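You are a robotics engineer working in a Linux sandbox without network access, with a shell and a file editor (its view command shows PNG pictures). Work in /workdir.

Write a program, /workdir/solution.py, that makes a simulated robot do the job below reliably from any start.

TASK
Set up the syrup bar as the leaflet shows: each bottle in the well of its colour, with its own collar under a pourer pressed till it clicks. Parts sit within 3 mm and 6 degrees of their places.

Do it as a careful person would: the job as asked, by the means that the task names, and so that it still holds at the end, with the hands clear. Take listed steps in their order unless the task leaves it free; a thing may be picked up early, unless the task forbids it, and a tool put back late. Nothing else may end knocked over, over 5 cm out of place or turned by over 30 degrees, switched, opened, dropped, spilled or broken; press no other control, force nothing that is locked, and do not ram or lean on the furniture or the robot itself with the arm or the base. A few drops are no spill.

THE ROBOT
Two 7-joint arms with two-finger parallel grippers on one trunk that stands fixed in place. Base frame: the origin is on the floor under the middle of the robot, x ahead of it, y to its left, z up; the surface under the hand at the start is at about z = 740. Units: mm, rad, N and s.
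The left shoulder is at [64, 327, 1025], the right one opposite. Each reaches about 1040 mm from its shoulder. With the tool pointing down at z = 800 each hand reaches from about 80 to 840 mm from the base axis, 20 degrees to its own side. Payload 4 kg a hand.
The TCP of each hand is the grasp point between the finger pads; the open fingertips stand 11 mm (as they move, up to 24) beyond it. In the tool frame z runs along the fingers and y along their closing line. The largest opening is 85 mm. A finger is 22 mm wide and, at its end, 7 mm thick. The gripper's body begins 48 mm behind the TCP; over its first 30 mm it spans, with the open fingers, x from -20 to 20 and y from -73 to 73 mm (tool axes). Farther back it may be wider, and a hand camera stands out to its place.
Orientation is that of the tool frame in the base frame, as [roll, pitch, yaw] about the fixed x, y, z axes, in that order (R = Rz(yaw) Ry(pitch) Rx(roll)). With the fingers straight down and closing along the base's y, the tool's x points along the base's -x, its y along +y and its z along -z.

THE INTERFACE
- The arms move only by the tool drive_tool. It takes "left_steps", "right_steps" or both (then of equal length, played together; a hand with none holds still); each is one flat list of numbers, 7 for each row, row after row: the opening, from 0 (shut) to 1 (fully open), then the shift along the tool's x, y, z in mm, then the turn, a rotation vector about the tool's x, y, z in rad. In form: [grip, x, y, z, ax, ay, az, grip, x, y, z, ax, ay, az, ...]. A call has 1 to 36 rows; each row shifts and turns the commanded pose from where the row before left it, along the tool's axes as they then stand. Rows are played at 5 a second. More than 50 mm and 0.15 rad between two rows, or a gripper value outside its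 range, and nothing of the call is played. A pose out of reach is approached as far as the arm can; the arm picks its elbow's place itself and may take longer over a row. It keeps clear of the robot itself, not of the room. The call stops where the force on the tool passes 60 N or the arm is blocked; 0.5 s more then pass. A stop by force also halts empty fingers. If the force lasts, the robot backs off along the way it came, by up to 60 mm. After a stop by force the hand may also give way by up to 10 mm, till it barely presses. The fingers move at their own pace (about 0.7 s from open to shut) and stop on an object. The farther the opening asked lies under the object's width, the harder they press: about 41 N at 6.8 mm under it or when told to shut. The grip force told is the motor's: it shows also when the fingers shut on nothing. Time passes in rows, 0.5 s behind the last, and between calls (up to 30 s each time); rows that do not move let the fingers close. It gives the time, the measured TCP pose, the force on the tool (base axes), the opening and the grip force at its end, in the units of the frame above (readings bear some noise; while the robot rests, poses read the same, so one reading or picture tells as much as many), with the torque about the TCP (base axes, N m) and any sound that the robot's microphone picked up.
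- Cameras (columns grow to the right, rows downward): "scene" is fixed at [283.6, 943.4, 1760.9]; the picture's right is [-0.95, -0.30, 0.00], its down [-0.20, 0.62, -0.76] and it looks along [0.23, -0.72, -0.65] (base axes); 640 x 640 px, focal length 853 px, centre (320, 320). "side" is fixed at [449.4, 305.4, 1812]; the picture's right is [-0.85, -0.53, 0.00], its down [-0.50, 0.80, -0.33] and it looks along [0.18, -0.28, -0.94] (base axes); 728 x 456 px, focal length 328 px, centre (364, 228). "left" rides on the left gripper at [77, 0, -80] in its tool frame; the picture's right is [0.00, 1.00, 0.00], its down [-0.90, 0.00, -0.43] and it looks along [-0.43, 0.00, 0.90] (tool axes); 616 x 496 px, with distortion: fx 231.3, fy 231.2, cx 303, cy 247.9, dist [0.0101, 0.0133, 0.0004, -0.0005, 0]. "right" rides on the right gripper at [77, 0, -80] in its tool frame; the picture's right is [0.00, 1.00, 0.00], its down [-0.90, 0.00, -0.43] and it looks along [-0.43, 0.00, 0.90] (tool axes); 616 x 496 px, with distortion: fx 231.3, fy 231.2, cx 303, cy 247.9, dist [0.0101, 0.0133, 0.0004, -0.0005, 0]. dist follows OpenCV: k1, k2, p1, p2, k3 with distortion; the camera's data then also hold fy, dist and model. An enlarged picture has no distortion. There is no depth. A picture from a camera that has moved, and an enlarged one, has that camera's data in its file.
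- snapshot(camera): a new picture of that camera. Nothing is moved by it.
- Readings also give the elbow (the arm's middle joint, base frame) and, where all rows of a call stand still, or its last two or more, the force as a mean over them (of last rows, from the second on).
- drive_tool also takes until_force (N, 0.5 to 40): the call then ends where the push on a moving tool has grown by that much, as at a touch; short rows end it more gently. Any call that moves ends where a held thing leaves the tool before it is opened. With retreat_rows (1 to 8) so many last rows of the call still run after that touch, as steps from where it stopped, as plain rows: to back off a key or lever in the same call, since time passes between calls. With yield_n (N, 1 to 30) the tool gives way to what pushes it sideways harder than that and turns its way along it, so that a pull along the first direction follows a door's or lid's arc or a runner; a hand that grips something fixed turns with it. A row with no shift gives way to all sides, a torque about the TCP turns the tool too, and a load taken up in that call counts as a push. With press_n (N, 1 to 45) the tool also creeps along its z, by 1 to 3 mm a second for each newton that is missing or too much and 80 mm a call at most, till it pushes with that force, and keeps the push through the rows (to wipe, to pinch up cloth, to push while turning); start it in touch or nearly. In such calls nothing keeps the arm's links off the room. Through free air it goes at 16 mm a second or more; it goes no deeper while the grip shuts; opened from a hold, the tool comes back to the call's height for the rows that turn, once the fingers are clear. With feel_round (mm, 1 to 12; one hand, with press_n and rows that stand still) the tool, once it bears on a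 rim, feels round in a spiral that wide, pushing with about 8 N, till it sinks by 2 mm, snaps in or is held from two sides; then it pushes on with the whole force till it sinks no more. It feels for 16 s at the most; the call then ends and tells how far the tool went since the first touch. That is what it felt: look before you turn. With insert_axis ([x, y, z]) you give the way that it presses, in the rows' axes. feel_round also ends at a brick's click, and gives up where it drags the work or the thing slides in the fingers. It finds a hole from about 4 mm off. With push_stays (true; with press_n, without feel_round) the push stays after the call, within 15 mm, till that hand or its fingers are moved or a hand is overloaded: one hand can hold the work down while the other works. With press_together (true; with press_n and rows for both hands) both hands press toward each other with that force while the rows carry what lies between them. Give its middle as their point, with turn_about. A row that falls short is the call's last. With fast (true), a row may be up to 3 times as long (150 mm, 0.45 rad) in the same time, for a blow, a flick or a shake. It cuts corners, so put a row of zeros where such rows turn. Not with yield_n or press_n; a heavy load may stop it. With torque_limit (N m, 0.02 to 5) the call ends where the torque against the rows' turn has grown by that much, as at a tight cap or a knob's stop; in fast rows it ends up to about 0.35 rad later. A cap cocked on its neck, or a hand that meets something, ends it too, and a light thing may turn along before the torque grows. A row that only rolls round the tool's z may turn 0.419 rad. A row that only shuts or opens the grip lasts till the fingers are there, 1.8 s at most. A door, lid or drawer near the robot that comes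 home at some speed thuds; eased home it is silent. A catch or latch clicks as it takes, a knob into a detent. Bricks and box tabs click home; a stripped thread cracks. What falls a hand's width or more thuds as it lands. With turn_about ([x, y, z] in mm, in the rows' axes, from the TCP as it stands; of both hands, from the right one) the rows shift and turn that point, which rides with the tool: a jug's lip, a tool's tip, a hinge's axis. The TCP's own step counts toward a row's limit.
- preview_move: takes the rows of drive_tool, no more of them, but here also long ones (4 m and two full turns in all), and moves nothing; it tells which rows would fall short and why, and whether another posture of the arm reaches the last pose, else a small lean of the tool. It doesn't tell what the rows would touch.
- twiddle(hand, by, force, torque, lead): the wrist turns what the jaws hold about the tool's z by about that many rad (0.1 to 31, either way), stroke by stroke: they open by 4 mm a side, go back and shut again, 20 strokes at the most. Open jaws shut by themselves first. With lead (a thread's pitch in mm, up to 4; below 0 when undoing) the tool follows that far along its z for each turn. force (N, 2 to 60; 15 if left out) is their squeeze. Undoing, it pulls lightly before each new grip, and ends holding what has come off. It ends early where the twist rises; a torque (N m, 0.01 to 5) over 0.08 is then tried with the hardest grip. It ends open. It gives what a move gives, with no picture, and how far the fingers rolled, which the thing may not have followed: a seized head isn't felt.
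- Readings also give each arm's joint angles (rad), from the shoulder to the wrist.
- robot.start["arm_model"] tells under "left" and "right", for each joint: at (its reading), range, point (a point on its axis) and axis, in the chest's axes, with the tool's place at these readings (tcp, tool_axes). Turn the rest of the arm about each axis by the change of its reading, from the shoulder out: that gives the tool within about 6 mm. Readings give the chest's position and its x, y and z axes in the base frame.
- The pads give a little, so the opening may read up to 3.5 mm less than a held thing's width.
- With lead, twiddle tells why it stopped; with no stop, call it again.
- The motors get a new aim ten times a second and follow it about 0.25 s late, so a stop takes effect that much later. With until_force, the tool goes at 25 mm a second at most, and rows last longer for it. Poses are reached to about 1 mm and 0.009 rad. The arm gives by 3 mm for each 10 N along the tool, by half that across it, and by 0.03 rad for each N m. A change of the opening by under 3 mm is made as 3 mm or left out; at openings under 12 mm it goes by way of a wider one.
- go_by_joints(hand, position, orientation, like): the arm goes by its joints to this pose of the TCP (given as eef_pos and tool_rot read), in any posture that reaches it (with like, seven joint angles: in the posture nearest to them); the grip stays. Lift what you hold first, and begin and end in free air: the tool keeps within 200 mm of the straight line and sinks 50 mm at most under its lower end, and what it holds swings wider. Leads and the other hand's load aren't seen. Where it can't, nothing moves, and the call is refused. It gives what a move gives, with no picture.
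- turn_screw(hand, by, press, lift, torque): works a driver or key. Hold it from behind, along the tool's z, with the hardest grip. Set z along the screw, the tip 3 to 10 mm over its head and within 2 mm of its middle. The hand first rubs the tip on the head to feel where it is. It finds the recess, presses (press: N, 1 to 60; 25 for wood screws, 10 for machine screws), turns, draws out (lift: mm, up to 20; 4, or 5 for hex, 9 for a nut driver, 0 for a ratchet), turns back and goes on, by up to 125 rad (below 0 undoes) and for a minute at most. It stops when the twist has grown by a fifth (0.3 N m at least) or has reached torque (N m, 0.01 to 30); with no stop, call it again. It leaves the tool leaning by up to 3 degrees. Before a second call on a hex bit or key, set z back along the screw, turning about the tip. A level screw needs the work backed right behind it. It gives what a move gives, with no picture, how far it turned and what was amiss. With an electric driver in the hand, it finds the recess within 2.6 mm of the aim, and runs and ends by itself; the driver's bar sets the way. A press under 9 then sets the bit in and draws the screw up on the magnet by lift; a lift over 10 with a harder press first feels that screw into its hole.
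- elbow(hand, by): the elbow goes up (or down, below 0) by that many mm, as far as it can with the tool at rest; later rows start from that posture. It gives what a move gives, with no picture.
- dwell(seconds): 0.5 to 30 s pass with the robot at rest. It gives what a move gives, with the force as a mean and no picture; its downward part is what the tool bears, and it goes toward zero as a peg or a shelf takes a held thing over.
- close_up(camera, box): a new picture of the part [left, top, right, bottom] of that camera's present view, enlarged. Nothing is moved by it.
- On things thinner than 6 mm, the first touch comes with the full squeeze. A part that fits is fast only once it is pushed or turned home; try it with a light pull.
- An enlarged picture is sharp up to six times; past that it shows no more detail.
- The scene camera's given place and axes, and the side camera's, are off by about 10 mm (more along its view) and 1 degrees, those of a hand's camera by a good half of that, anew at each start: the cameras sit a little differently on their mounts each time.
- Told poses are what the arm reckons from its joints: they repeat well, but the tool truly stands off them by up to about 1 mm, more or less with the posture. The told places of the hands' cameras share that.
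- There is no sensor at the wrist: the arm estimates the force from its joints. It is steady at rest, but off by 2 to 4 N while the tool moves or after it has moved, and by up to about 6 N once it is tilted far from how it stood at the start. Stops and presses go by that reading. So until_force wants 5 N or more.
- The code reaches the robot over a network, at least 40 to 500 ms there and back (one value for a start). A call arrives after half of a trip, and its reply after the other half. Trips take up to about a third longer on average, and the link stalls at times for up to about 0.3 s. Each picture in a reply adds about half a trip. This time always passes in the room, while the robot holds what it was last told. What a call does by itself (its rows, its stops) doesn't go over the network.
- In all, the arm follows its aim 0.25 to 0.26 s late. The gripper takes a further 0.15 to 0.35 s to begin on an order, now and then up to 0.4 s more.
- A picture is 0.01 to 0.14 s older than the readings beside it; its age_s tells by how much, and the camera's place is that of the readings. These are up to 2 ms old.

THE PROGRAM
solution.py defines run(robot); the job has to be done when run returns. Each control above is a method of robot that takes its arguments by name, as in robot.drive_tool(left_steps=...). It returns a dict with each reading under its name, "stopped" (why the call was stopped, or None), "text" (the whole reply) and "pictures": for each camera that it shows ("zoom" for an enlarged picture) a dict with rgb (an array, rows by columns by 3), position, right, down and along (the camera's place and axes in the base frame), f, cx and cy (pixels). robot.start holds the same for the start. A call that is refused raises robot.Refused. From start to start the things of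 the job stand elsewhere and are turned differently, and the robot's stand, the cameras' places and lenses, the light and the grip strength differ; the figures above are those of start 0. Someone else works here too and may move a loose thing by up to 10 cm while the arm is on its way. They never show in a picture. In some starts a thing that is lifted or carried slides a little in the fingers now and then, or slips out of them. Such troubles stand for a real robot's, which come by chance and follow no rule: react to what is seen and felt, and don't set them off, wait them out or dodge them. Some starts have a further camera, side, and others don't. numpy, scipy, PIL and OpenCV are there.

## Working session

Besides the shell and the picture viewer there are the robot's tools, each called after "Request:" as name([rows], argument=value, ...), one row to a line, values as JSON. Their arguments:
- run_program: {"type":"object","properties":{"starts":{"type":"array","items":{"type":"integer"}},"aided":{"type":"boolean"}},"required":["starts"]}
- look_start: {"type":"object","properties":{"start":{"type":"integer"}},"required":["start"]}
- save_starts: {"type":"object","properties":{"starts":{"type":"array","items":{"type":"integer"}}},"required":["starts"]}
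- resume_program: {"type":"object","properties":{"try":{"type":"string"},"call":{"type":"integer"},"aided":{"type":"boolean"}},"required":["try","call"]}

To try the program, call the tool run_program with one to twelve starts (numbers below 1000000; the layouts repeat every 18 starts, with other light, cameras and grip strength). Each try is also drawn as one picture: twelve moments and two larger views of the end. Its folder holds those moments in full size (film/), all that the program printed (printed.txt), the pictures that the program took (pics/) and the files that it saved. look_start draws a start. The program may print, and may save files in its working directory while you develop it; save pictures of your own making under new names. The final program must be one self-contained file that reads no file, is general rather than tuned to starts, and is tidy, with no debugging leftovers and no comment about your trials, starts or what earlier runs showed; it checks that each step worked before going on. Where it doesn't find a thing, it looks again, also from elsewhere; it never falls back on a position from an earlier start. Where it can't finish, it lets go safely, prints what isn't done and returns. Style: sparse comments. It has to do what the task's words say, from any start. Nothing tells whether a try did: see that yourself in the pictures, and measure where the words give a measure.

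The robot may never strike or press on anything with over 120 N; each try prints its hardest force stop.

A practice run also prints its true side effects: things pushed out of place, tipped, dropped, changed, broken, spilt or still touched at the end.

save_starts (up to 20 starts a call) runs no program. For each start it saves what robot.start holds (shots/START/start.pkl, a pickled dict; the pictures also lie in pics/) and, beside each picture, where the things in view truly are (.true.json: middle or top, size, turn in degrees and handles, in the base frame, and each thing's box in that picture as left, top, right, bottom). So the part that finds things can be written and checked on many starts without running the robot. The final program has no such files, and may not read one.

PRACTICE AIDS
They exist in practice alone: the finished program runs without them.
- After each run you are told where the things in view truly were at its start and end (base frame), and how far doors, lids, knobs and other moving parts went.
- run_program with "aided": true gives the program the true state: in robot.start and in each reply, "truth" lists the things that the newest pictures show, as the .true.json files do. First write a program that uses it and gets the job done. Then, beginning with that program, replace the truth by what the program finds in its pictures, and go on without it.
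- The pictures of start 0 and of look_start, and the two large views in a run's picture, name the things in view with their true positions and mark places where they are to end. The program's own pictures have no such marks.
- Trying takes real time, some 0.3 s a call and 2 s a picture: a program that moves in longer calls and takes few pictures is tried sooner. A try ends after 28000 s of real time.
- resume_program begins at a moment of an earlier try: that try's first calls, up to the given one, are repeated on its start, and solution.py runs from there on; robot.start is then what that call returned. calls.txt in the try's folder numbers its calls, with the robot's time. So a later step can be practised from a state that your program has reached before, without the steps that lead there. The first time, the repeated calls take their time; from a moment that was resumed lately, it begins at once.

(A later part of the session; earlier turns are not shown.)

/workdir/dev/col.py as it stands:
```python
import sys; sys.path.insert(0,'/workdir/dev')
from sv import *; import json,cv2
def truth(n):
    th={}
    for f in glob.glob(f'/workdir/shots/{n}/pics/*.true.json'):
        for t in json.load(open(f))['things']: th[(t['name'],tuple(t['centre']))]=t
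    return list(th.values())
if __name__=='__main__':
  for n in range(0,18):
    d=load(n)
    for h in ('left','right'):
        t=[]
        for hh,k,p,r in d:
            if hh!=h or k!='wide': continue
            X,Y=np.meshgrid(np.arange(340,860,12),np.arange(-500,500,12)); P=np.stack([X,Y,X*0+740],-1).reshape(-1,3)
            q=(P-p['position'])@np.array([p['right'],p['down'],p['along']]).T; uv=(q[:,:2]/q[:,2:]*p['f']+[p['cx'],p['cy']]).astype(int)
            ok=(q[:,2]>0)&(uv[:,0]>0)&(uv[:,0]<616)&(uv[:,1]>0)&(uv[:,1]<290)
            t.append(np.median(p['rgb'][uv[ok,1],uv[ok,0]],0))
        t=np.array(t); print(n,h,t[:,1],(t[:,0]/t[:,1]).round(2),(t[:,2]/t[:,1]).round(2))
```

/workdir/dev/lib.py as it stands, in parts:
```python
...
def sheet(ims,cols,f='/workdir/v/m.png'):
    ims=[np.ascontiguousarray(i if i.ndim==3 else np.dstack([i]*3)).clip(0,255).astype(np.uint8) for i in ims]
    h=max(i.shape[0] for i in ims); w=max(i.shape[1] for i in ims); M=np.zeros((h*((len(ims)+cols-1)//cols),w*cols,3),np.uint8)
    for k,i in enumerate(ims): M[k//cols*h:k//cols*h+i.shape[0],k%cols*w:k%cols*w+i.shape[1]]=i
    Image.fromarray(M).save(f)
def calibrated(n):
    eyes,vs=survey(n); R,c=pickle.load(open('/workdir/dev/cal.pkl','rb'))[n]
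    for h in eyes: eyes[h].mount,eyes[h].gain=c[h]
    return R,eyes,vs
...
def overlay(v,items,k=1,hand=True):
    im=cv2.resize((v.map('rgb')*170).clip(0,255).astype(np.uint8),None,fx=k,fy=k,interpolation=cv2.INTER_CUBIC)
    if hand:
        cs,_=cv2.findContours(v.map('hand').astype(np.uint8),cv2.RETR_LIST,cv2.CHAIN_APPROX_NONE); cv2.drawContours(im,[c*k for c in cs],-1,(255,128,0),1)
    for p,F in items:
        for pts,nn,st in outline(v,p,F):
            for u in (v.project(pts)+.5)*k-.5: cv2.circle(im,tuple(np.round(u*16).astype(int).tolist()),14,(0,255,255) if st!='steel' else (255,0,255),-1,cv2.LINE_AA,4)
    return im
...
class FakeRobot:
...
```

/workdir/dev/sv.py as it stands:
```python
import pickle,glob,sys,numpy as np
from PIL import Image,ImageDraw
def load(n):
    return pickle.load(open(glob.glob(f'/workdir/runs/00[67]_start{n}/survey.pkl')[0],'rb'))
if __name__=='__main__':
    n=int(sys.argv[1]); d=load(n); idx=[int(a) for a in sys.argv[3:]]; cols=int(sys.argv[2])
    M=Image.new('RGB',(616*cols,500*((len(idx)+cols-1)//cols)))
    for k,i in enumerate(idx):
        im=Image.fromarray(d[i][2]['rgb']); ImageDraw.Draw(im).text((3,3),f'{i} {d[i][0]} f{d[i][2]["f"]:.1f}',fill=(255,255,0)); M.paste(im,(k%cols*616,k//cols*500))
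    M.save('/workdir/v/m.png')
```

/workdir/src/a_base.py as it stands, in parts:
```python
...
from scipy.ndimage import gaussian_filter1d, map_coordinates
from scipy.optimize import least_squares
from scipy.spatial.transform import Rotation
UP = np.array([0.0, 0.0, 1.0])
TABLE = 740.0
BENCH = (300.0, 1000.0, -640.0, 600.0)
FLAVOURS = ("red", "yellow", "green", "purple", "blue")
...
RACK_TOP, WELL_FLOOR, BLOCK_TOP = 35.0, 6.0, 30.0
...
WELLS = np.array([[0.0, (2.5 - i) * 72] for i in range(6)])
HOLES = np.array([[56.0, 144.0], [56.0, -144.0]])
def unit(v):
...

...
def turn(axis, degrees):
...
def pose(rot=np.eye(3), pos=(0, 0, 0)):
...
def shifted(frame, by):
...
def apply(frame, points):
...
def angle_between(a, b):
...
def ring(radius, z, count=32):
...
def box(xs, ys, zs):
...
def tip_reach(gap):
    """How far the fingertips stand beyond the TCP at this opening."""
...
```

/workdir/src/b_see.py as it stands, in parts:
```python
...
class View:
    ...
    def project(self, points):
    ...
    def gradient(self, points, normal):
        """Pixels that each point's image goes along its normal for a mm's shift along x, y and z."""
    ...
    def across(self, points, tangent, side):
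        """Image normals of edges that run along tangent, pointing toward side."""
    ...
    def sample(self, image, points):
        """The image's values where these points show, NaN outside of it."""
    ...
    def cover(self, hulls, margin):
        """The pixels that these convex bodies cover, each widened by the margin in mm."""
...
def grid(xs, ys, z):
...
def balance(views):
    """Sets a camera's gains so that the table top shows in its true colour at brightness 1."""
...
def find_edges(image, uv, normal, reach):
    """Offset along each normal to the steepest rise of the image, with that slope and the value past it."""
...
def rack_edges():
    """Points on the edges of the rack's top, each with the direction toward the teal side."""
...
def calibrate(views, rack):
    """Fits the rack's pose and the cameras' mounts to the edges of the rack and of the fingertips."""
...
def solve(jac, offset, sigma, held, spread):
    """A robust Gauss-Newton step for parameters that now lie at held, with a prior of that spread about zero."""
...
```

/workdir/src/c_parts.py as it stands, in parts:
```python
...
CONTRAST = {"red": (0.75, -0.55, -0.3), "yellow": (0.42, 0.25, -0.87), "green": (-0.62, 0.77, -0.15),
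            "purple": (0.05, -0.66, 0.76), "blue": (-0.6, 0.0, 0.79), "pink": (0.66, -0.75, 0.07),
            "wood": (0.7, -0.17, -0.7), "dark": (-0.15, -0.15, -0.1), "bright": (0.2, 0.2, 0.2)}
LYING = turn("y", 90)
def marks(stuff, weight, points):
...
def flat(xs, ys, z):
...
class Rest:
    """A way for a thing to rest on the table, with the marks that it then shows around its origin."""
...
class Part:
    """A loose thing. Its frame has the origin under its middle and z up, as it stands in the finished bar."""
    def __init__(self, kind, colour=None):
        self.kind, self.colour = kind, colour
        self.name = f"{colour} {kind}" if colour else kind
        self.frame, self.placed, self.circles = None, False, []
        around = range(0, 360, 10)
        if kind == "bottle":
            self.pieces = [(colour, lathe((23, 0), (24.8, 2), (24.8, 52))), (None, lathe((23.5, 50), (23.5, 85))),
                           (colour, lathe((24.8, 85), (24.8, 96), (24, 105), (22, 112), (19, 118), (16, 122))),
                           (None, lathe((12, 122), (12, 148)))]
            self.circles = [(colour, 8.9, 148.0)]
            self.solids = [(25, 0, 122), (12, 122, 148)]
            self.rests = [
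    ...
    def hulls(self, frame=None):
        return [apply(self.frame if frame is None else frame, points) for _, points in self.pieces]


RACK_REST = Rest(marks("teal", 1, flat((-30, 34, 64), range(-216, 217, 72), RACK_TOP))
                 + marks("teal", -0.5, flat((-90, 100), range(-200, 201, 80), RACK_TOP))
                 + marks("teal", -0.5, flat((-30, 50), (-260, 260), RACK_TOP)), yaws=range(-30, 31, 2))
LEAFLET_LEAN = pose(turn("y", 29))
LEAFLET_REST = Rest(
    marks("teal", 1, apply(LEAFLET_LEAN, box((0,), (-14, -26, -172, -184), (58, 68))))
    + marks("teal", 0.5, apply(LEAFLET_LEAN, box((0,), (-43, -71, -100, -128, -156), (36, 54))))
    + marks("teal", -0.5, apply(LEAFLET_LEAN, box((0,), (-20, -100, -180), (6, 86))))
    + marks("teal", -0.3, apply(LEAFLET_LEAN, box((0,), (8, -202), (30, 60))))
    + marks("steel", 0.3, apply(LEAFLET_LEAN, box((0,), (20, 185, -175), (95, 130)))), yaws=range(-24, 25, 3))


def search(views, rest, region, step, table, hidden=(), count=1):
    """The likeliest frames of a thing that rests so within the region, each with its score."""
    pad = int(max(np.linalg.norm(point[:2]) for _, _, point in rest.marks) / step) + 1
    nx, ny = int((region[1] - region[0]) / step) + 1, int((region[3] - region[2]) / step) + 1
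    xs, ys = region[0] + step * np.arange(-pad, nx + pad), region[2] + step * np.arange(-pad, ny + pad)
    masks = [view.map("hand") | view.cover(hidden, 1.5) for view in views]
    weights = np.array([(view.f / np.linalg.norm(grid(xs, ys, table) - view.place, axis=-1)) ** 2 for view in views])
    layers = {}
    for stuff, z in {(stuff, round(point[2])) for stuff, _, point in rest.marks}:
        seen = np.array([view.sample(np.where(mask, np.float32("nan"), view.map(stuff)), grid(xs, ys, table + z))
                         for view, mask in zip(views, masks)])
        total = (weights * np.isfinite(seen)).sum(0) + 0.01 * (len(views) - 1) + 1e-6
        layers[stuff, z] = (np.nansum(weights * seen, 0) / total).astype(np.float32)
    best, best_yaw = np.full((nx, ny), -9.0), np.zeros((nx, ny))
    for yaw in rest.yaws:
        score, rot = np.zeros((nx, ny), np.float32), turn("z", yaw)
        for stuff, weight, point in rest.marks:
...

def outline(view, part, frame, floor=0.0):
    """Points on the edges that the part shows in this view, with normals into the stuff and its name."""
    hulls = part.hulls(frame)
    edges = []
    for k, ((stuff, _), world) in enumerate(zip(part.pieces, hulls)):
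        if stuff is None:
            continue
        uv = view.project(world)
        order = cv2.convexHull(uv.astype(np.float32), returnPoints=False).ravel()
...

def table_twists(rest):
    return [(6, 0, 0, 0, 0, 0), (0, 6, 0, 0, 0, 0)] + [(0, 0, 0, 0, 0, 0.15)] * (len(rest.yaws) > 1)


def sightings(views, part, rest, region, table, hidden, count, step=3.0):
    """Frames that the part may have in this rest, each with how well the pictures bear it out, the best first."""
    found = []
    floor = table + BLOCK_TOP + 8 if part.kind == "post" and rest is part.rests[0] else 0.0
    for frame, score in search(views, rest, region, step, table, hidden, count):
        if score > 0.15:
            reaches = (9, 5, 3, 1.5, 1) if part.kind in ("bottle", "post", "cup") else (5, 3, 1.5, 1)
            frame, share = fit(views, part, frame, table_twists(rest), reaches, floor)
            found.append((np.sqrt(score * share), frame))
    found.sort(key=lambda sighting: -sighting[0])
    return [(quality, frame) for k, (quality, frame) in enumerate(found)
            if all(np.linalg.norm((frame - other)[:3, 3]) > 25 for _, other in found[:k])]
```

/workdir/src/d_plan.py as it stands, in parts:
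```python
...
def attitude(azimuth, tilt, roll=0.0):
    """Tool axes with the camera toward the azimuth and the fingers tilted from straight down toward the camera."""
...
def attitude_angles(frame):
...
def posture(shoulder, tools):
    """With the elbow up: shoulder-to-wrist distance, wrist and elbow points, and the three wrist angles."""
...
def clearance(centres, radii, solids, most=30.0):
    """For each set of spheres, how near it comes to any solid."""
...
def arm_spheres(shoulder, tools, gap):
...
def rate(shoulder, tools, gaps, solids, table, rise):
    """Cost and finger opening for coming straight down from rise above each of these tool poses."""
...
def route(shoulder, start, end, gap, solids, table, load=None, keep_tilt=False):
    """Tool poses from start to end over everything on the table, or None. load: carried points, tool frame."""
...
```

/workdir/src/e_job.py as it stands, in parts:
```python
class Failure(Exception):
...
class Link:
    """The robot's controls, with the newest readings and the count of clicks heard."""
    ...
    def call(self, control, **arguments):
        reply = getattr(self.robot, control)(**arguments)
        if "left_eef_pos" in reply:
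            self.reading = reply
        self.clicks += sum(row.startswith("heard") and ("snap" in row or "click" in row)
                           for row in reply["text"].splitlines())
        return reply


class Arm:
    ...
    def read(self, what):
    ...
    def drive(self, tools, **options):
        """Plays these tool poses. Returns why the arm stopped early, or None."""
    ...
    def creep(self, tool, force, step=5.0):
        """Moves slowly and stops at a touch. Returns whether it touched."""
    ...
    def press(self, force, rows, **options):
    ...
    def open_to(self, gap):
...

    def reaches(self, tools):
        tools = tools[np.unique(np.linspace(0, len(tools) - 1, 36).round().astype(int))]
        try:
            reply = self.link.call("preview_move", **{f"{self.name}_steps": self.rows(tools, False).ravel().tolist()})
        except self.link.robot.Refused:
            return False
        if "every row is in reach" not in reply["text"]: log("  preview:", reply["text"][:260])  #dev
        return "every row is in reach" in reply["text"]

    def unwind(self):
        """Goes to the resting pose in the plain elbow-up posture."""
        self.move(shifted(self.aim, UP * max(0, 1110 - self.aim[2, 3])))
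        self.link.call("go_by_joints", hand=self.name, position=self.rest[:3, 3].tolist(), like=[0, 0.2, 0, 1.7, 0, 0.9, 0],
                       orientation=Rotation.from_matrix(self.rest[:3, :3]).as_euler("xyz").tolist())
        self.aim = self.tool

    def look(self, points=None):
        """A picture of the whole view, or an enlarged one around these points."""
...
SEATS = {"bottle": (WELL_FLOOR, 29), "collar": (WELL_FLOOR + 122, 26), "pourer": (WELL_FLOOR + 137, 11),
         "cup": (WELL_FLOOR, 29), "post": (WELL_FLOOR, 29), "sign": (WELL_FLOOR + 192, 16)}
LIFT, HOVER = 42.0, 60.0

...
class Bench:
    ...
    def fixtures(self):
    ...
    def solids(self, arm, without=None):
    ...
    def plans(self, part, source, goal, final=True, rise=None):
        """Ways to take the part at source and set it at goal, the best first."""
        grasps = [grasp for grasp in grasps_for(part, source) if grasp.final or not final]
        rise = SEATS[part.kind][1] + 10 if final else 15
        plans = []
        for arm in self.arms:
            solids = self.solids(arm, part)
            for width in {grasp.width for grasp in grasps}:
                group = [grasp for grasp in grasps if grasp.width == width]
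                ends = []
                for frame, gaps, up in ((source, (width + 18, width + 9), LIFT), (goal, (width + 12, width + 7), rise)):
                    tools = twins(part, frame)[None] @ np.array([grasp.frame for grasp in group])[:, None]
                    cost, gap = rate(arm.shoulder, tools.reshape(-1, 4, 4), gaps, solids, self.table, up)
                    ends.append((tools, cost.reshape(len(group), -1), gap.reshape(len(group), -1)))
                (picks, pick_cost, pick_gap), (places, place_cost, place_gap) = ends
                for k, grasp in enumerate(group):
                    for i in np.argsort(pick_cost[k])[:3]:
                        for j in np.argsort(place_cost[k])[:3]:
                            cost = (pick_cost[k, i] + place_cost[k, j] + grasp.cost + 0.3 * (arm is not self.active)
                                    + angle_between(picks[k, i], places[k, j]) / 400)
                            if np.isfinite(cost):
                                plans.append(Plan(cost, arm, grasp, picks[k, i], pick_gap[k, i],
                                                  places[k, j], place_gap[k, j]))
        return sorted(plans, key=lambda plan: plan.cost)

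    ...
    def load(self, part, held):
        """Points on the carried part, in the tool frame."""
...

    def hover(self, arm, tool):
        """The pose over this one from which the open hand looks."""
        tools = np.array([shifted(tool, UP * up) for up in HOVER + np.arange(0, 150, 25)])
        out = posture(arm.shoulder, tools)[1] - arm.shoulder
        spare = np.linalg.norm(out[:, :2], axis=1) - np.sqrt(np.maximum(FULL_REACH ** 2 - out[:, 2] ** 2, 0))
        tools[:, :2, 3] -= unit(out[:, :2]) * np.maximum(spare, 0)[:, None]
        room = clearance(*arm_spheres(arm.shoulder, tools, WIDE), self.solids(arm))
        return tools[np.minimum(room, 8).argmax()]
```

```bash
cd /workdir && python3 - <<'E'
p='src/c_parts.py'; s=open(p).read()
a=s.index("def outline(view"); b=s.index("def table_twists")
s=s[:a]+'''def outline(view, thing, frame, hidden=(), floor=0.0):
    """Points on the edges that the thing shows in this view, with normals into the stuff and its name."""
    shown, masked = [], view.map("hand") | view.cover(hidden, 1.5)
    for points, normal, stuff, covered in thing.edges(view, frame):
        free = (view.sample((~(covered | masked)).astype(np.float32), points) > 0.99) & (points[:, 2] > floor)
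        if free.any():
            shown.append((points[free], normal[free], stuff))
    return shown


def fit(views, thing, frame, twists, reaches=(5, 3, 1.5, 1), hidden=(), floor=0.0):
    """Moves the frame along the twists till the thing's edges lie on the pictures' edges.

    Each twist is a shift and a turn about the frame's origin, as large as one may expect. Returns the
    frame and the share of the thing's outline that the pictures bear out, NaN if hardly any of it shows.
    """
    twists, held, share = np.asarray(twists, float), np.zeros(len(twists)), 0.0
    for reach in reaches:
        blocks, total = [], 0
        for view in views:
            for points, normal, stuff in outline(view, thing, frame, hidden, floor):
                scale = view.scale(points)
                offset, slope, _ = find_edges(view.map("rgb") @ np.float32(CONTRAST[stuff]), view.project(points),
                                              normal, int(reach * np.median(scale) + 1.5))
                ok = slope > 0.005 / max(1, view.f / 600)
                g = view.gradient(points, normal)
                jac = np.c_[g, np.cross(points - frame[:3, 3], g)] @ twists.T
                blocks.append((jac[ok], offset[ok], np.maximum(reach / 4 * scale[ok], 0.5),
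                               np.maximum(0.7 * scale[ok], 1.0)))
                total += len(points)
        if total < 12:
            return frame, np.nan
        jac, offset, sigma, near = (np.concatenate(column) for column in zip(*blocks))
        step, rest = solve(jac, offset, sigma, held, np.ones(len(twists)))
        held += step
        move = step @ twists
        frame = pose(cv2.Rodrigues(move[3:])[0] @ frame[:3, :3], frame[:3, 3] + move[:3])
        share = (abs(rest) < near).sum() / total
    return frame, share


'''+s[b:]
s=s.replace('''        return [apply(self.frame if frame is None else frame, points) for _, points in self.pieces]
''','''        return [apply(self.frame if frame is None else frame, points) for _, points in self.pieces]

    def edges(self, view, frame):
        hulls = self.hulls(frame)
        for k, ((stuff, _), world) in enumerate(zip(self.pieces, hulls)):
            if stuff is None:
                continue
            uv = view.project(world)
            order = cv2.convexHull(uv.astype(np.float32), returnPoints=False).ravel()
            order = np.r_[order, order[0]]
            sides = np.diff(uv[order], axis=0)
            length = np.r_[0, np.cumsum(np.linalg.norm(np.diff(world[order], axis=0), axis=1) + 1e-6)]
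            at = np.linspace(0, length[-1], int(np.clip(length[-1] / 2, 24, 160)), endpoint=False) + 0.5
            points = np.stack([np.interp(at, length, world[order, d]) for d in range(3)], -1)
            normal = unit(sides[np.searchsorted(length, at) - 1])[:, ::-1] * [1, -1]
            normal *= np.sign(dot(uv.mean(0) - view.project(points), normal))[:, None]
            yield points, normal, stuff, view.cover(hulls[:k] + hulls[k + 1:], 1.0)
        for stuff, radius, z in self.circles:
            if dot(view.place - apply(frame, [0, 0, z]), frame[:3, 2]) > 20:
                points, out = apply(frame, ring(radius, z, int(7 * radius))), ring(1, 0, int(7 * radius)) @ frame[:3, :3].T
                above = [hull for hull, (_, own) in zip(hulls, self.pieces) if own[:, 2].min() >= z]
                yield points, view.across(points, np.cross(out, frame[:3, 2]), -out), stuff, view.cover(above, 0)


class Rack:
    @staticmethod
    def edges(view, frame):
        points, inward = rack_edges()
        points, inward = apply(frame, points), inward @ frame[:3, :3].T
        yield points, view.across(points, np.cross(inward, UP), inward), "teal", False
''')
s=s.replace('''"wood": (0.7, -0.17, -0.7), "dark"''','''"wood": (0.7, -0.17, -0.7), "teal": (-0.8, 1.0, 0.0), "dark"''')
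s=s.replace("LEAFLET_LEAN = pose","""BLOCK_REST = Rest(marks("wood", 1, flat((-52, -12, 12, 52), (-18, 0, 18), BLOCK_TOP))
                  + marks("wood", -0.6, flat((-50, 0, 50), (-42, 42), BLOCK_TOP))
                  + marks("wood", -0.4, flat((-76, 76), (-15, 15), BLOCK_TOP)), yaws=range(0, 180, 3))
LEAFLET_LEAN = pose""")
s=s.replace("fit(views, part, frame, table_twists(rest), reaches, floor)\n            found.append((np.sqrt(score * share), frame))","fit(views, part, frame, table_twists(rest), reaches, hidden, floor)\n            found.append((np.sqrt(score * np.nan_to_num(share)), frame))")
open(p,'w').write(s)
E
cat > dev/t6.py <<'E'
from lib import *
for n in range(18):
    R,eyes,vs=calibrated(n); T=R[2,3]; W=[v for v in vs if v.f<250]; W=W[:5]+W[6:11]; tr=truth(n)
    P=np.array([t['centre'][:2] for t in tr if t['name'].endswith('post')])
    f=search(W,BLOCK_REST,BENCH,3,T,(),8); B=f[0][0]; o=[s for F,s in f if np.linalg.norm((F-B)[:2,3])>60]
    out=[]
    for h in apply(B,[(33,0,0),(-33,0,0)]):
        p=Part('post'); q,F=sightings(W,p,p.rest,(h[0]-9,h[0]+9,h[1]-9,h[1]+9),T,(),1)[0]; out.append((round(q,2),np.linalg.norm(P-F[:2,3],axis=1).min().round(1),np.linalg.norm(P-h[:2],axis=1).min().round(1)))
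    print(n,round(f[0][1],2),np.round(o[:1],2),(B[:2,3]-P.mean(0)).round(1),np.array(out).ravel())
E
cd dev; python3 t6.py
```

```text
0 0.76 [] [0.5 3. ] [ 0.42 18.5   3.2   0.46  9.3   2.9 ]
1 0.77 [] [-0.5  5.5] [0.65 0.3  3.5  0.61 0.1  7.6 ]
2 0.77 [] [ 3.5 -1.5] [ 0.33 10.1   2.9   0.72  0.4   5.4 ]
3 0.76 [] [0. 6.] [ 0.54  0.5  10.2   0.63  0.4   3.1 ]
4 0.8 [] [1.  1.5] [0.58 0.9  4.4  0.46 0.1  0.8 ]
5 0.81 [] [-1.  4.] [0.62 0.1  0.8  0.61 0.4  8.6 ]
6 0.75 [] [ 5. -1.] [0.6  0.9  5.   0.62 0.6  5.4 ]
7 0.78 [] [ 3. -1.] [ 0.55 10.2   3.    0.51  0.4   3.6 ]
8 0.76 [] [ 0.  -0.5] [0.66 1.5  0.5  0.57 2.   1.4 ]
9 0.8 [] [3.  6.5] [ 0.69  0.5  10.    0.63  0.8   4.5 ]
10 0.81 [] [-4.  2.] [0.57 0.9  3.8  0.66 1.   5.2 ]
11 0.76 [] [2.5 1.5] [0.52 0.6  3.2  0.65 0.8  5.  ]
12 0.76 [] [-1.   1.5] [0.51 1.6  2.7  0.63 0.7  1.  ]
13 0.81 [] [0.5 1. ] [0.64 0.4  1.7  0.53 0.6  0.6 ]
14 0.76 [] [0.5 4. ] [0.61 0.9  5.9  0.65 0.8  2.2 ]
15 0.79 [] [1.5 0. ] [ 0.37 12.1   1.6   0.7   0.7   2.8 ]
16 0.8 [] [-5.  1.] [0.57 0.2  5.9  0.57 0.9  4.9 ]
17 0.81 [] [-3.5 10. ] [ 0.71  1.5  11.8   0.62  0.2   9.4 ]
```

```bash
cd /workdir/dev && cat > t7.py <<'E'
from lib import *
ims=[]
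for n in (0,7):
    R,eyes,vs=calibrated(n); T=R[2,3]; W=[v for v in vs if v.f<250]; W=W[:5]+W[6:11]; tr=truth(n)
    P=np.array([[*t['centre'][:2],T] for t in tr if t['name'].endswith('post')])
    for p in P:
        F,sh=fit(W,Part('post'),pose(pos=p),table_twists(Part('post').rest),(2,1.5,1),(),T+38); print(n,F[:2,3]-p[:2],sh,search(W,Part('post').rest,(p[0]-21,p[0]+21,p[1]-21,p[1]+21),3,T)[0][0][:2,3]-p[:2])
    for v in W[5:9]:
        im=overlay(v,[(Part('post'),pose(pos=p)) for p in P],2); c=(v.project(P.mean(0)+UP*110)*2).astype(int).clip(190,[1232-190,1000-190]); ims.append(im[c[1]-190:c[1]+190,c[0]-190:c[0]+190])
sheet(ims,4)
E
python3 t7.py
```

```text
0 [ 0.26 -0.34] 0.3490909090909091 [ 0. -9.]
0 [ 0.63 -0.46] 0.5301204819277109 [0. 9.]
7 [0.31 0.27] 0.458041958041958 [0. 0.]
7 [ 0.27 -0.38] 0.5193798449612403 [-3. 12.]
```

View /workdir/v/m.png

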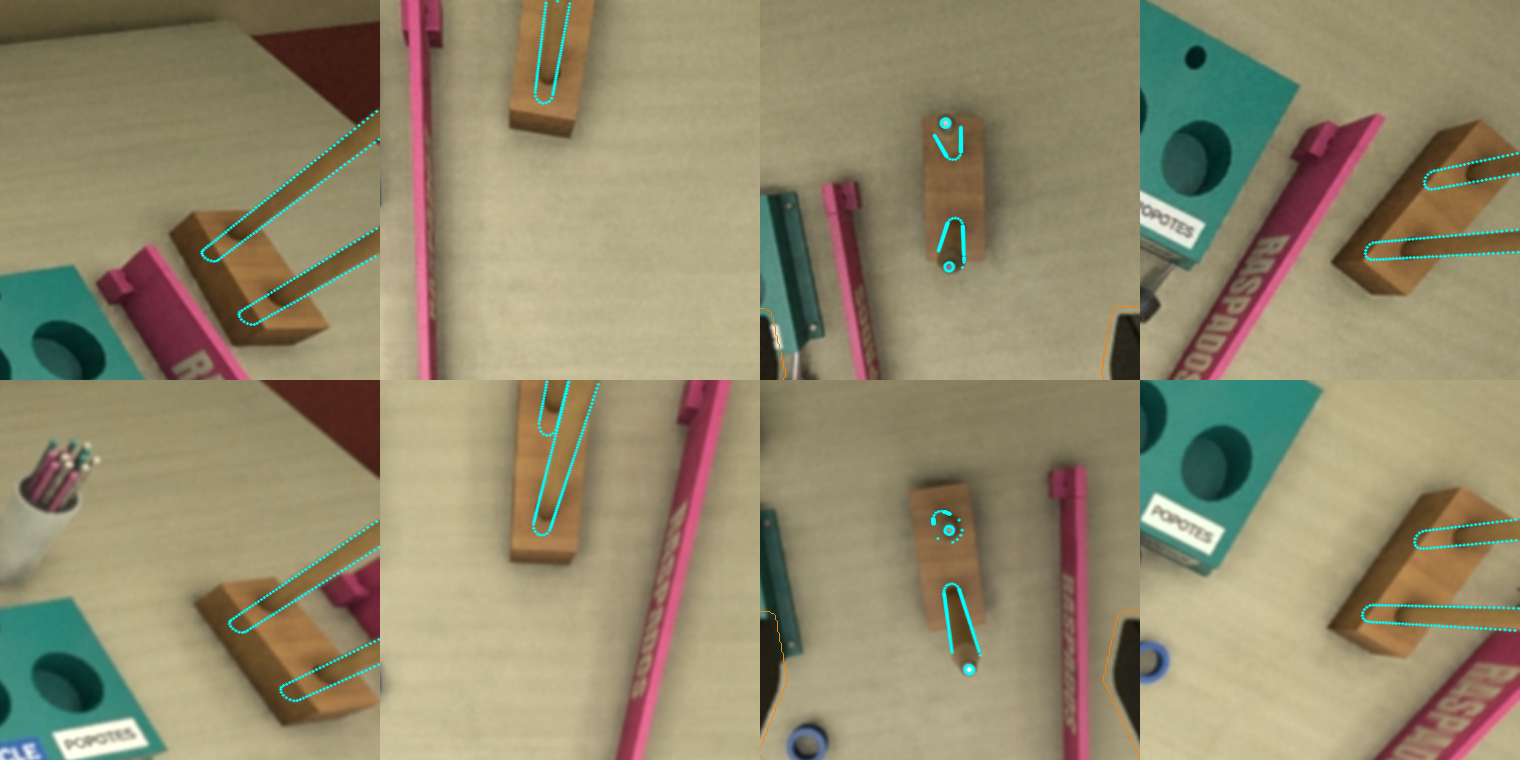

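```bash
cd /workdir && python3 - <<'E'
p='src/e_job.py'; s=open(p).read()
s=s.replace('''        reply = getattr(self.robot, control)(**arguments)
''','''        reply = getattr(self.robot, control)(**arguments)
        STATE["calls"] += 1  #dev
''')
s=s.replace('''    def reaches(self, tools):''','''    def holds(self, width):
        return self.read("grasp_force") > 5 and width - 4.5 < self.gap < width + 2.5

    def reaches(self, tools):''')
s=s.replace('''        self.move(shifted(self.aim, UP * max(0, 1110 - self.aim[2, 3])))
''','''        self.move(shifted(self.aim, UP * max(0, 1110 - self.aim[2, 3])))
        if self.aim[0, 3] > 560:
            self.move(pose(self.aim[:3, :3], (520, self.aim[1, 3], 1130)))
''')
s=s.replace('''    def hover(self, arm, tool):
        """The pose over this one from which the open hand looks."""
        tools = np.array([shifted(tool, UP * up) for up in HOVER + np.arange(0, 150, 25)])
''','''    def hover(self, arm, tool, least=HOVER):
        """The pose over this one from which the open hand looks."""
        tools = np.array([shifted(tool, UP * up) for up in least + np.arange(0, 150, 25)])
''')
open(p,'w').write(s)
p='src/c_parts.py'; s=open(p).read()
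s=s.replace("self.frame, self.placed, self.circles = None, False, []","self.frame, self.placed, self.sure, self.circles = None, False, False, []")
open(p,'w').write(s)
p='src/a_base.py'; s=open(p).read()
s=s.replace("from scipy.optimize import least_squares","from scipy.optimize import linear_sum_assignment")
open(p,'w').write(s)
E
cat > src/f_run.py <<'E'
# Where the left hand looks from: x, y, z, azimuth and tilt. The right hand's places are their mirror images.
STATIONS = ((400, 420, 1120, 0, 15), (620, 470, 1130, 0, 20), (400, 90, 1120, 0, 15), (720, 150, 1070, -15, 30))
RACK_STATIONS = ((640, 110, 1000, -100, 20), (620, 60, 1000, 70, 8))
SLIDES = np.eye(6)[:2]


class Job(Bench):
    def __init__(self, robot):
        self.link = Link(robot)
        super().__init__([Arm(self.link, "left"), Arm(self.link, "right")])
        self.wells, self.surveys = {}, 0

    def kind(self, kind, placed=None):
        return [part for part in self.parts if part.kind == kind and placed in (None, part.placed)]

    def go(self, arm, tool):
        """Takes the empty hand to the pose, after the other one has gone to rest."""
        if self.active not in (None, arm):
            self.go(self.active, self.active.rest)
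        self.active = arm
        for _ in range(2):
            way = route(arm.shoulder, arm.aim, tool, arm.gap, self.solids(arm), self.table)
            if way is not None and arm.reaches(way):
                if arm.drive([*way, way[-1]]):
                    raise Failure("the arm was stopped on its way")
                return
            log("  no way", way is None)  #dev
            arm.unwind()
        if tool is not arm.rest:
            raise Failure("the arm has no way there")

    def visit(self, arm, stations, offset):
        for x, y, z, azimuth, tilt in stations:
            tool = pose(attitude(azimuth * arm.side, tilt), np.add((x, y * arm.side, z), offset))
            if clearance(*arm_spheres(arm.shoulder, tool[None], WIDE), self.solids(arm))[0] > 20:
                try:
                    self.go(arm, tool)
                except Failure:
                    continue
                yield tool

    def survey(self):
        """Looks over the whole table, each time from somewhat different places, and finds all that is loose."""
        first = not self.wells
        offset = np.array([(0, 0, 0), (-50, 40, 0), (-20, -60, -15), (-70, -20, 10)][self.surveys % 4])
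        self.surveys += 1
        views, close = [], []
        for arm in sorted(self.arms, key=lambda arm: arm is not self.active):
            own = [arm.look() for _ in self.visit(arm, STATIONS, offset)]
            if first:
                balance(own)
            if self.rack is None:
                frame, score = search(own, RACK_REST, (450, 900, -400, 400), 4, TABLE)[0]
                log("rack", frame[:3, 3], score)  #dev
                self.rack = frame if score > 0.6 else None
            views += own
            if self.rack is not None:
                for _ in self.visit(arm, RACK_STATIONS, (*(self.rack[:2, 3] - (680, 0)), 0) if first else
                                    offset * (0.5, 1, 0) + (*(self.rack[:2, 3] - (680, 0)), 0)):
                    views.append(arm.look())
                    if first:
                        close += [views[-1], arm.look(apply(self.rack, flat((-50, 60), (-80, 80), RACK_TOP)))]
        if first:
            self.measure_rack(close)
        self.find_parts(views)

    def measure_rack(self, views):
        if len({id(view.eye) for view in views}) == 2:
            yaw = np.degrees(np.arctan2(self.rack[1, 0], self.rack[0, 0]))
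            self.rack, share = calibrate(views, np.r_[self.rack[:3, 3], yaw])
            labels = np.array([apply(self.rack, grid(np.arange(-55, -40, 2), y + np.arange(-27, 28, 2), RACK_TOP))
                               for _, y in WELLS]).reshape(6, -1, 3)
            seen = np.array([[view.sample(np.where(view.map("hand"), np.float32("nan"), view.map(colour)), labels)
                              for view in views] for colour in FLAVOURS])
            shown = np.nanmean(seen, (1, 3))
            wells = linear_sum_assignment(-np.nan_to_num(shown))[1]
            log("calibrated", self.rack[:3, 3], np.degrees(self.rack[1, 0]), share, [a.eye.mount * [1, 1, 1, 1e3, 1e3, 1e3] for a in self.arms], wells, shown[range(5), wells])  #dev
            if share > 0.8 and shown[range(5), wells].min() > 0.2:
                self.wells = dict(zip(FLAVOURS + (None,), WELLS[[*wells, *np.setdiff1d(range(6), wells)]]))
                return
        self.rack = None
        for arm in self.arms:
            arm.eye.mount = np.zeros(6)
        raise Failure("the rack and its labels were not made out")

    def find_parts(self, views):
        rack = [solid.corners for solid in self.fixtures()[:2]]
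        frame, score = search(views, LEAFLET_REST, (700, 1050, -450, 450), 4, self.table, rack)[0]
        self.leaflet = frame if score > 0.8 or self.leaflet is None else self.leaflet
        log("leaflet", frame[:3, 3], score)  #dev
        frame, score = search(views, BLOCK_REST, BENCH, 3, self.table, rack)[0]
        self.block = frame if score > 0.5 else self.block
        log("block", frame[:3, 3], score)  #dev
        groups = {}
        for part in self.parts:
            if not part.placed:
                groups.setdefault((part.kind, part.colour), []).append(part)
        for (kind, _), group in sorted(groups.items(), key=lambda item: item[0][0] in ("collar", "pourer")):
            found = []
            for rest in group[0].rests:
                found += [(quality * (1 if rest is group[0].rests[0] else 0.8), frame, rest) for quality, frame in
                          sightings(views, group[0], rest, BENCH, self.table, self.screens(group[0]), len(group) + 4)]
            found.sort(key=lambda sighting: -sighting[0])
            log("seen", group[0].name, [(round(q, 2), *f[:2, 3].round(1).tolist(), group[0].rests.index(r)) for q, f, r in found[:len(group) + 2]])  #dev
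            before = [part.frame for part in group if part.frame is not None]
            for part in group:
                quality, part.frame, part.rest = found[0] if found else (0, None, part.rest)
                if quality < 0.33:
                    part.frame = None
                    continue
                found = [other for other in found if np.linalg.norm(part.middle(other[1]) - part.middle()) > 27]
                part.sure = any(np.linalg.norm((part.frame - frame)[:3, 3]) < 4 for frame in before)

    def screens(self, part):
        """Bodies that may hide this loose part or be mistaken for it."""
        low = part.kind in ("collar", "pourer")
        hulls = [hull for other in self.parts if other.frame is not None and other.name != part.name and
                 (other.placed or low and other.kind not in ("collar", "pourer")) for hull in other.hulls()]
        hulls += [hull for other in self.parts if other.placed and other.name == part.name for hull in other.hulls()]
        if low:
            hulls += [solid.corners for solid in self.fixtures()[:3]]
        if self.block is not None and (low or part.kind == "post"):
            hulls.append(apply(self.block, box((-66, 66), (-31, 31), (0, BLOCK_TOP))))
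        return hulls

    def before(self, view, part, frame=None):
        """The other parts' bodies that are nearer to the camera than this one."""
        far = np.linalg.norm(part.middle(frame) - view.place)
        return [hull for other in self.parts if other is not part and other.frame is not None
                for hull in other.hulls() if np.linalg.norm(hull.mean(0) - view.place) < far]

    def check_around(self, arm, target):
        """Makes sure that the loose parts near the target still lie where they were seen."""
        view = arm.look()
        for part in self.parts:
            if part.placed or part.frame is None or np.linalg.norm(part.middle() - target.middle()) > 220:
                continue
            hidden = self.before(view, part) + self.screens(part)
            share = fit([view], part, part.frame, 2 * SLIDES, (2.5, 1.5, 1), hidden)[1]
            log("   around", part.name, round(share, 2), part.sure)  #dev
            if share < 0.2 and not part.sure:
                raise Failure(f"the {part.name} is not where it was")

    def inspect(self, arm, part):
        """Takes the part's pose from a close look. Returns how it differs from what was known."""
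        view = arm.look(np.vstack(part.hulls()))
        floor = self.table + BLOCK_TOP + 8 if part.kind == "post" and part.rest is part.rests[0] else 0.0
        frame, share = fit([view], part, part.frame, table_twists(part.rest, 2.0), (4, 2.5, 1.5, 1),
                           self.before(view, part), floor)
        change = frame @ np.linalg.inv(part.frame)
        log("inspect", part.name, (frame - part.frame)[:3, 3], angle_between(frame, part.frame).round(1), round(share, 2), "at", frame[:3, 3])  #dev
        if share > 0.45:
            part.frame = frame
            return change
        if not part.sure:
            raise Failure(f"the {part.name} is not where it was")
        part.sure = False
        return np.eye(4)

    def goals(self, part):
        """The free places that this part may have in the finished bar."""
        height = self.table + SEATS[part.kind][0]
        if part.kind in ("bottle", "cup"):
            spots = apply(self.rack, [(*self.wells[part.colour], 0)])
        elif part.kind == "post":
            spots = apply(self.rack, np.c_[HOLES, [0, 0]])
        elif part.kind == "sign":
            a, b = (apply(post.frame, (0, 0, 200)) for post in self.kind("post"))
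            return [pose(turn("z", np.degrees(np.arctan2(*(a - b)[1::-1]))), (*(a + b)[:2] / 2, height))]
        else:
            spots = [bottle.frame[:3, 3] for bottle in self.kind("bottle") if part.colour in (None, bottle.colour)]
        taken = [other.frame[:2, 3] for other in self.kind(part.kind, True)]
        return [pose(pos=(*spot[:2], height)) for spot in spots
                if all(np.linalg.norm(spot[:2] - other) > 20 for other in taken)]

    def choose(self, parts):
        """The part that is easiest to place now, with its goal."""
        pairs = [(part, goal) for part in parts for goal in self.goals(part)]
        costs = [min([plan.cost for plan in self.plans(part, part.frame, goal)[:1]] + [99]) + part.misses
                 for part, goal in pairs]
        return pairs[int(np.argmin(costs))]

    def carry_way(self, arm, part, start, end, held, width):
        return route(arm.shoulder, start, end, width, self.solids(arm, part), self.table, self.load(part, held),
                     keep_tilt=part.kind in ("bottle", "cup") and part.rest is part.rests[0])

    def approach(self, part, goal):
        """Brings a hand over the part and looks at it. Returns the plan and where it leads."""
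        refusals = 0
        for _, plan, target in self.options(part, goal)[:40]:
            arm, rise = plan.arm, SEATS[part.kind][1] + ABOVE if target is goal else ABOVE
            lifted = shifted(plan.pick, UP * LIFT)
            way = self.carry_way(arm, part, lifted, shifted(plan.place, UP * rise), np.linalg.inv(plan.grasp.frame),
                                 plan.grasp.width)
            if way is None:
                continue
            log("plan", part.name, arm.name, round(plan.cost, 2), "direct" if target is goal else "relay", "pick", plan.pick[:3, 3], attitude_angles(plan.pick).round(), plan.pick_gap, "place", plan.place[:3, 3], attitude_angles(plan.place).round(), plan.place_gap)  #dev
            high = self.hover(arm, plan.pick, max(HOVER, self.table + 180 - plan.pick[2, 3]))
            self.go(arm, high)
            if arm.reaches(np.array([plan.pick, lifted, *way[::2], way[-1], plan.place])):
                break
            refusals += 1
            if refusals == 1:
                arm.unwind()
            if refusals == 6:
                raise Failure(f"the {part.name} is out of reach")
        else:
            raise Failure(f"there is no way to place the {part.name}")
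        self.check_around(arm, part)
        if arm.move(self.hover(arm, plan.pick)):
            raise Failure("the arm was stopped on its way")
        known = part.frame
        plan.pick = self.inspect(arm, part) @ plan.pick
        if np.linalg.norm((part.frame - known)[:3, 3]) > 5 or angle_between(part.frame, known) > 8:
            return self.approach(part, goal)
        return plan, target

    def take(self, part, plan):
        """Grips the part and lifts it. Returns its pose in the hand."""
        arm, width = plan.arm, plan.grasp.width
        arm.open_to(plan.pick_gap)
        arm.move(shifted(plan.pick, UP * min(LIFT, 26 + plan.pick_gap / 6)))
        if arm.creep(plan.pick, 8) and arm.tool[2, 3] > plan.pick[2, 3] + 2:
            raise Failure(f"the fingers met something over the {part.name}")
        arm.open_to(width - 4 if part.kind == "cup" else 0)
        if not arm.holds(width):
            arm.open_to(plan.pick_gap)
            raise Failure(f"the fingers missed the {part.name}")
        off = np.linalg.inv(arm.tool) @ apply4(plan.pick, plan.grasp)
        held = shifted(np.linalg.inv(plan.grasp.frame), off[:3] * (1, 0, 1))
        self.in_hand(arm, part, plan.grasp, held)  #dev
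        arm.move(shifted(plan.pick, UP * LIFT), 20)
        return held

    def in_hand(self, arm, part, grasp, held):
        """The part's pose in the hand, anew from a picture if it has slid. Also gives that picture."""
        if not arm.holds(grasp.width):
            raise Failure(f"the {part.name} slipped out")
        frame = arm.tool @ held
        view = arm.look(np.vstack(part.hulls(frame)))
        x, y, z = arm.tool[:3, :3].T
        lever = frame[:3, 3] - apply(frame, grasp.point)
        twists = np.array([(*3 * x, 0, 0, 0), (*3 * z, 0, 0, 0), (*0.3 * y, 0, 0, 0), 0.08 * np.r_[np.cross(y, lever), y],
                           0.005 * np.r_[np.cross(x, lever), x], 0.005 * np.r_[np.cross(z, lever), z]])
        tight = np.array([0.1, 0.1, 1, 0.04, 1, 1])[:, None]
        best, share = fit([view], part, frame, twists * tight, (1.5, 1))
        log("  in hand tight", np.linalg.inv(arm.tool)[:3, :3] @ (best - frame)[:3, 3], angle_between(best, frame).round(1), round(share, 2))  #dev
        for slide, swing in [(0, 0)] + [(s, a) for s in (0, 7) for a in (0, 7, -7, 16, -16)][1:] * int(not share > 0.55):
            start = shifted(frame @ pose(pos=grasp.point), -UP * slide)
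            start = pose(cv2.Rodrigues(y * np.radians(swing))[0] @ start[:3, :3], start[:3, 3]) @ pose(pos=-grasp.point)
            loose, agreed = fit([view], part, start, twists)
            log("  in hand loose", slide, swing, np.linalg.inv(arm.tool)[:3, :3] @ (loose - frame)[:3, 3], angle_between(loose, frame).round(1), round(agreed, 2))  #dev
            if agreed > max(share + 0.08, 0.45):
                best, share = loose, agreed
        return np.linalg.inv(arm.tool) @ best, view

    def rack_offset(self, view, part, frame):
        """How far the rack shows from its known place in this picture: the arm's own error in this posture."""
        hidden = [hull for other in self.parts if other.frame is not None
                  for hull in other.hulls(frame if other is part else None)]
        seen, share = fit([view], Rack, self.rack, 0.8 * SLIDES, (2, 1.2, 1), hidden)
        log("  rack offset", (seen - self.rack)[:2, 3], round(share, 2))  #dev
        return (seen - self.rack)[:3, 3] if share > 0.6 else np.zeros(3)

    def insert(self, part, plan, held):
        """Lowers the held part into or onto its seat, feeling for it where it catches. Returns whether it is in."""
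        arm, depth = plan.arm, SEATS[part.kind][1]
        seat = plan.place @ np.linalg.inv(plan.grasp.frame)
        pecks = np.vstack([(0, 0, 0), ring(1, 0, 6)[[0, 3, 1, 4, 2, 5]], ring(2, 0, 8)[[1, 5, 3, 7, 0, 4, 2, 6]]])
        for peck in pecks * (1.4 if part.kind == "post" else 2.2):
            for _ in range(3):
                before = held
                held, view = self.in_hand(arm, part, plan.grasp, held)
                if np.linalg.norm((held - before)[:3, 3]) < 2 and angle_between(held, before) < 2:
                    break
                arm.move(shifted(seat @ np.linalg.inv(held), UP * (depth + ABOVE)))
            offset = self.rack_offset(view, part, arm.tool @ held)
            place = shifted(seat, offset + peck) @ np.linalg.inv(held)
            left = lambda: arm.tool[2, 3] - place[2, 3]
            arm.move(shifted(place, UP * (depth + 6)))
            arm.creep(shifted(place, UP * -3), 6)
            if left() > 2.5:
                if part.kind in ("collar", "pourer", "sign"):
                    arm.press(9, 3, feel_round=3.5)
                else:
                    arm.press(10, 4)
                if 2.5 < left() < depth - 5:
                    arm.creep(shifted(arm.aim, UP * -(left() + 3)), 10)
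            log("  left", left())  #dev
            if left() <= 2.5:
                return True
            arm.rise(shifted(place, UP * (depth + ABOVE)))
        return False

    def set_down(self, part, plan, held, frame):
        """Lowers the held part till it bears, with the part's frame as given."""
        arm = plan.arm
        held = self.in_hand(arm, part, plan.grasp, held)[0]
        place = frame @ np.linalg.inv(held)
        arm.move(shifted(place, UP * max(8, arm.aim[2, 3] - place[2, 3] - 10)))
        arm.creep(shifted(place, UP * -2), 6)

    def let_go(self, arm, gap):
        arm.open_to(gap)
        arm.rise(shifted(arm.tool, UP * LIFT))

    def confirm(self, arm, part, goal):
        """Looks whether the part sits at its goal."""
        view = arm.look(np.vstack(part.hulls(goal)))
        frame, share = fit([view], part, goal, SLIDES, (3, 1.5, 1), self.before(view, part, goal),
                           self.table + RACK_TOP + 15)
        log("confirm", part.name, (frame - goal)[:2, 3], round(share, 2))  #dev
        return frame, share

    def click(self, part):
        """Presses the pourer home with the fingertips, on both sides of its spout."""
        heard = self.link.clicks
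        tools = np.array([pose(attitude(azimuth, tilt), apply(part.frame, (0, 0, 18.5))) @ pose(pos=(10, 0, -tip_reach(15)))
                          for tilt in (6, 12, 20, 28) for azimuth in range(0, 360, 15)])
        options = [(cost + attitude_angles(tool)[1] / 15 + (arm is not self.active), arm, tool) for arm in self.arms
                   for cost, tool in zip(rate(arm.shoulder, tools, (15,), self.solids(arm, part), self.table, 45)[0], tools)]
        for _, arm, tool in sorted(options, key=lambda option: option[0])[:1]:
            self.go(arm, shifted(tool, UP * 45))
            arm.open_to(15)
            arm.move(shifted(tool, UP * 16))
            if arm.creep(shifted(tool, UP * -5), 6):
                for force in (20, 30, 38, 45):
                    if self.link.clicks == heard:
                        arm.press(force, 6)
            arm.rise(shifted(tool, UP * 50))
            arm.open_to(WIDE)
        return self.link.clicks > heard

    def place(self, part, goal):
        """One go at a part: to its goal, or to a stopover from which the goal is easier."""
        plan, target = self.approach(part, goal)
        arm, origin = plan.arm, plan.pick @ np.linalg.inv(plan.grasp.frame)
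        held = self.take(part, plan)
        heard = self.link.clicks
        rise = SEATS[part.kind][1] + ABOVE if target is goal else ABOVE
        way = self.carry_way(arm, part, arm.aim, shifted(plan.place, UP * rise), held, plan.grasp.width)
        if way is not None and not arm.drive([*way, way[-1]]):
            if target is not goal:
                self.set_down(part, plan, held, plan.place @ np.linalg.inv(plan.grasp.frame))
                part.frame, part.rest, part.sure = target, part.rests[0], False
                self.let_go(arm, plan.place_gap)
                arm.open_to(WIDE)
                return
            if self.insert(part, plan, held):
                self.let_go(arm, plan.place_gap)
                part.frame, part.placed = goal, True
                arm.move(self.hover(arm, plan.place))
                arm.open_to(WIDE)
                self.confirm(arm, part, goal)
                part.clicked = self.link.clicks > heard
                if part.kind == "pourer" and not part.clicked:
                    part.clicked = self.click(part)
                    log("clicked", part.clicked)  #dev
                return
        raise SystemExit("put back")

    def work(self):
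        for arm in self.arms:
            arm.unwind()
        self.survey()
        self.steps()

    def steps(self):
        for kind in SEATS:
            while self.kind(kind, False):
                checkpoint(self)  #dev
                parts = [part for part in self.kind(kind, False) if part.frame is not None]
                part = None
                try:
                    if not parts:
                        raise Failure(f"the {self.kind(kind, False)[0].name} is not in sight")
                    part, goal = self.choose(parts)
                    self.place(part, goal)
                except Failure as failure:
                    log("FAILURE", failure)  #dev
                    print(failure)
                    if self.surveys > 4:
                        return
                    if part:
                        part.misses += 1
                    self.active.rise(shifted(self.active.tool, UP * LIFT))
                    self.active.open_to(WIDE)
                    self.survey()
        self.go(self.active, self.active.rest)


def apply4(pick, grasp):
    return pick[:, 3]


def run(robot):
    Job(robot).work()
E
python3 - <<'E'
p='/workdir/src/c_parts.py'; s=open(p).read()
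s=s.replace("self.frame, self.placed, self.sure, self.circles = None, False, False, []","self.frame, self.circles, self.misses = None, [], 0\n        self.placed = self.sure = self.clicked = False")
s=s.replace('''    def edges(self, view, frame):
        hulls''','''    def middle(self, frame=None):
        return np.vstack(self.hulls(frame)).mean(0)

    def edges(self, view, frame):
        hulls''',1)
s=s.replace('''def table_twists(rest):
    return [(6, 0, 0, 0, 0, 0), (0, 6, 0, 0, 0, 0)] + [(0, 0, 0, 0, 0, 0.15)] * (len(rest.yaws) > 1)''','''def table_twists(rest, spread=6.0):
    return np.diag([1, 1, 0, 0, 0, 1 / 40])[[0, 1, 5][:2 + (len(rest.yaws) > 1)]] * spread''')
open(p,'w').write(s)
p='/workdir/src/e_job.py'; s=open(p).read()
s=s.replace("LIFT, HOVER = 42.0, 60.0","LIFT, HOVER, ABOVE = 42.0, 60.0, 15.0")
s=s.replace("rise = SEATS[part.kind][1] + 10 if final else 15","rise = SEATS[part.kind][1] + ABOVE if final else ABOVE")
open(p,'w').write(s)
E
cat > /workdir/dev/wrap.py <<'E'
import pickle, glob, traceback, time, os
np.set_printoptions(suppress=True, linewidth=250, precision=1, legacy="1.25")
STATE = {"calls": 0, "views": [], "points": {}, "job": None}
LOG = open("log.txt", "w")


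def log(*a):
    print(STATE["calls"], *a, file=LOG, flush=True)


def notes(r):
    return [l[:150] for l in r["text"].split("\n") if not l.startswith(("clock", "left_", "right_", "chest"))]


def keep(v):
    STATE["views"].append(dict(call=STATE["calls"], tool=v.tool, gap=v.gap, f=v.f, centre=v.centre,
                               arm=[a.name for a in STATE["job"].arms if a.eye is v.eye][0]))


def snapshot_of(job):
    return dict(clock=job.link.reading["clock"], clicks=job.link.clicks,
                job={k: v for k, v in vars(job).items() if k not in ("link", "arms", "parts", "active")},
                active=job.active and job.active.name,
                arms=[dict(mount=a.eye.mount, gain=a.eye.gain, opening=a.opening, aim=a.aim) for a in job.arms],
                parts=[{**{k: v for k, v in vars(p).items() if k in ("frame", "placed", "sure", "clicked", "misses", "kind", "colour")},
                        "rest": p.rests.index(p.rest)} for p in job.parts])


def checkpoint(job):
    STATE["points"][STATE["calls"]] = pickle.loads(pickle.dumps(snapshot_of(job)))
    log("== checkpoint", job.link.reading["clock"])


_run, _init = run, Job.__init__


def _remember(self, robot):
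    _init(self, robot)
    STATE["job"] = self


Job.__init__ = _remember


def run(robot):
    t0 = time.time()
    try:
        if robot.start["clock"] > 0:
            tr, call = open("/workdir/dev/resume.txt").read().split()
            s = pickle.load(open(glob.glob(f"/workdir/runs/{tr}*/state.pkl")[0], "rb"))["points"][int(call)]
            job = Job(robot)
            STATE["calls"] = int(call)
            vars(job).update(s["job"])
            job.link.clicks = s["clicks"]
            for a, d in zip(job.arms, s["arms"]):
                a.eye.mount, a.eye.gain, a.opening, a.aim = d["mount"], d["gain"], d["opening"], d["aim"]
                if a.name == s["active"]:
                    job.active = a
            for p, d in zip(job.parts, s["parts"]):
                vars(p).update(d)
                p.rest = p.rests[d["rest"]]
            job.steps()
        else:
            _run(robot)
    except BaseException:
        log(traceback.format_exc())
        print(traceback.format_exc()[-600:])
    finally:
        job = STATE.pop("job")
        STATE["end"] = snapshot_of(job)
        pickle.dump(STATE, open("state.pkl", "wb"))
        print("calls", STATE["calls"], "clock", job.link.reading["clock"], "real", round(time.time() - t0), "surveys", job.surveys)
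E
cat > /workdir/dev/build.py <<'E'
import glob,sys
def build(dev=True,out='/workdir/solution.py'):
    s='\n\n'.join(open(f).read() for f in sorted(glob.glob('/workdir/src/*.py')))
    if dev: s+='\n\n'+open('/workdir/dev/wrap.py').read()
    else: s=''.join(l for l in s.splitlines(True) if not l.rstrip().endswith('#dev'))
    compile(s,out,'exec'); open(out,'w').write(s)
if __name__=='__main__': build(dev='final' not in sys.argv)
E
cd /workdir; python3 dev/build.py; cat >> dev/lib.py <<'E'
STATE={"calls":0}
def checkpoint(j): pass
E
cd dev; cat > t6.py <<'E'
from lib import *
log=print
for n in map(int,sys.argv[1:]):
    R,eyes,vs=calibrated(n); W=[v for v in vs if v.f<250]; W=W[:5]+W[6:11]; tr=truth(n)
    j=Job(FakeRobot(n)); j.rack=R; t0=time.time(); j.find_parts(W); print(time.time()-t0,[t['centre'][:2] for t in tr if t['name'].endswith('post')])
E
python3 t6.py 0 7 2 15 | grep -E "post|\]\]$"
```

```text
15.566528797149658 [[696.0, -419.0], [761.0, -429.0]]
16.232768774032593 [[651.0, -428.0], [717.0, -430.0]]
15.145115852355957 [[633.0, -462.0], [698.0, -449.0]]
15.341272592544556 [[614.0, -484.0], [673.0, -454.0]]
```

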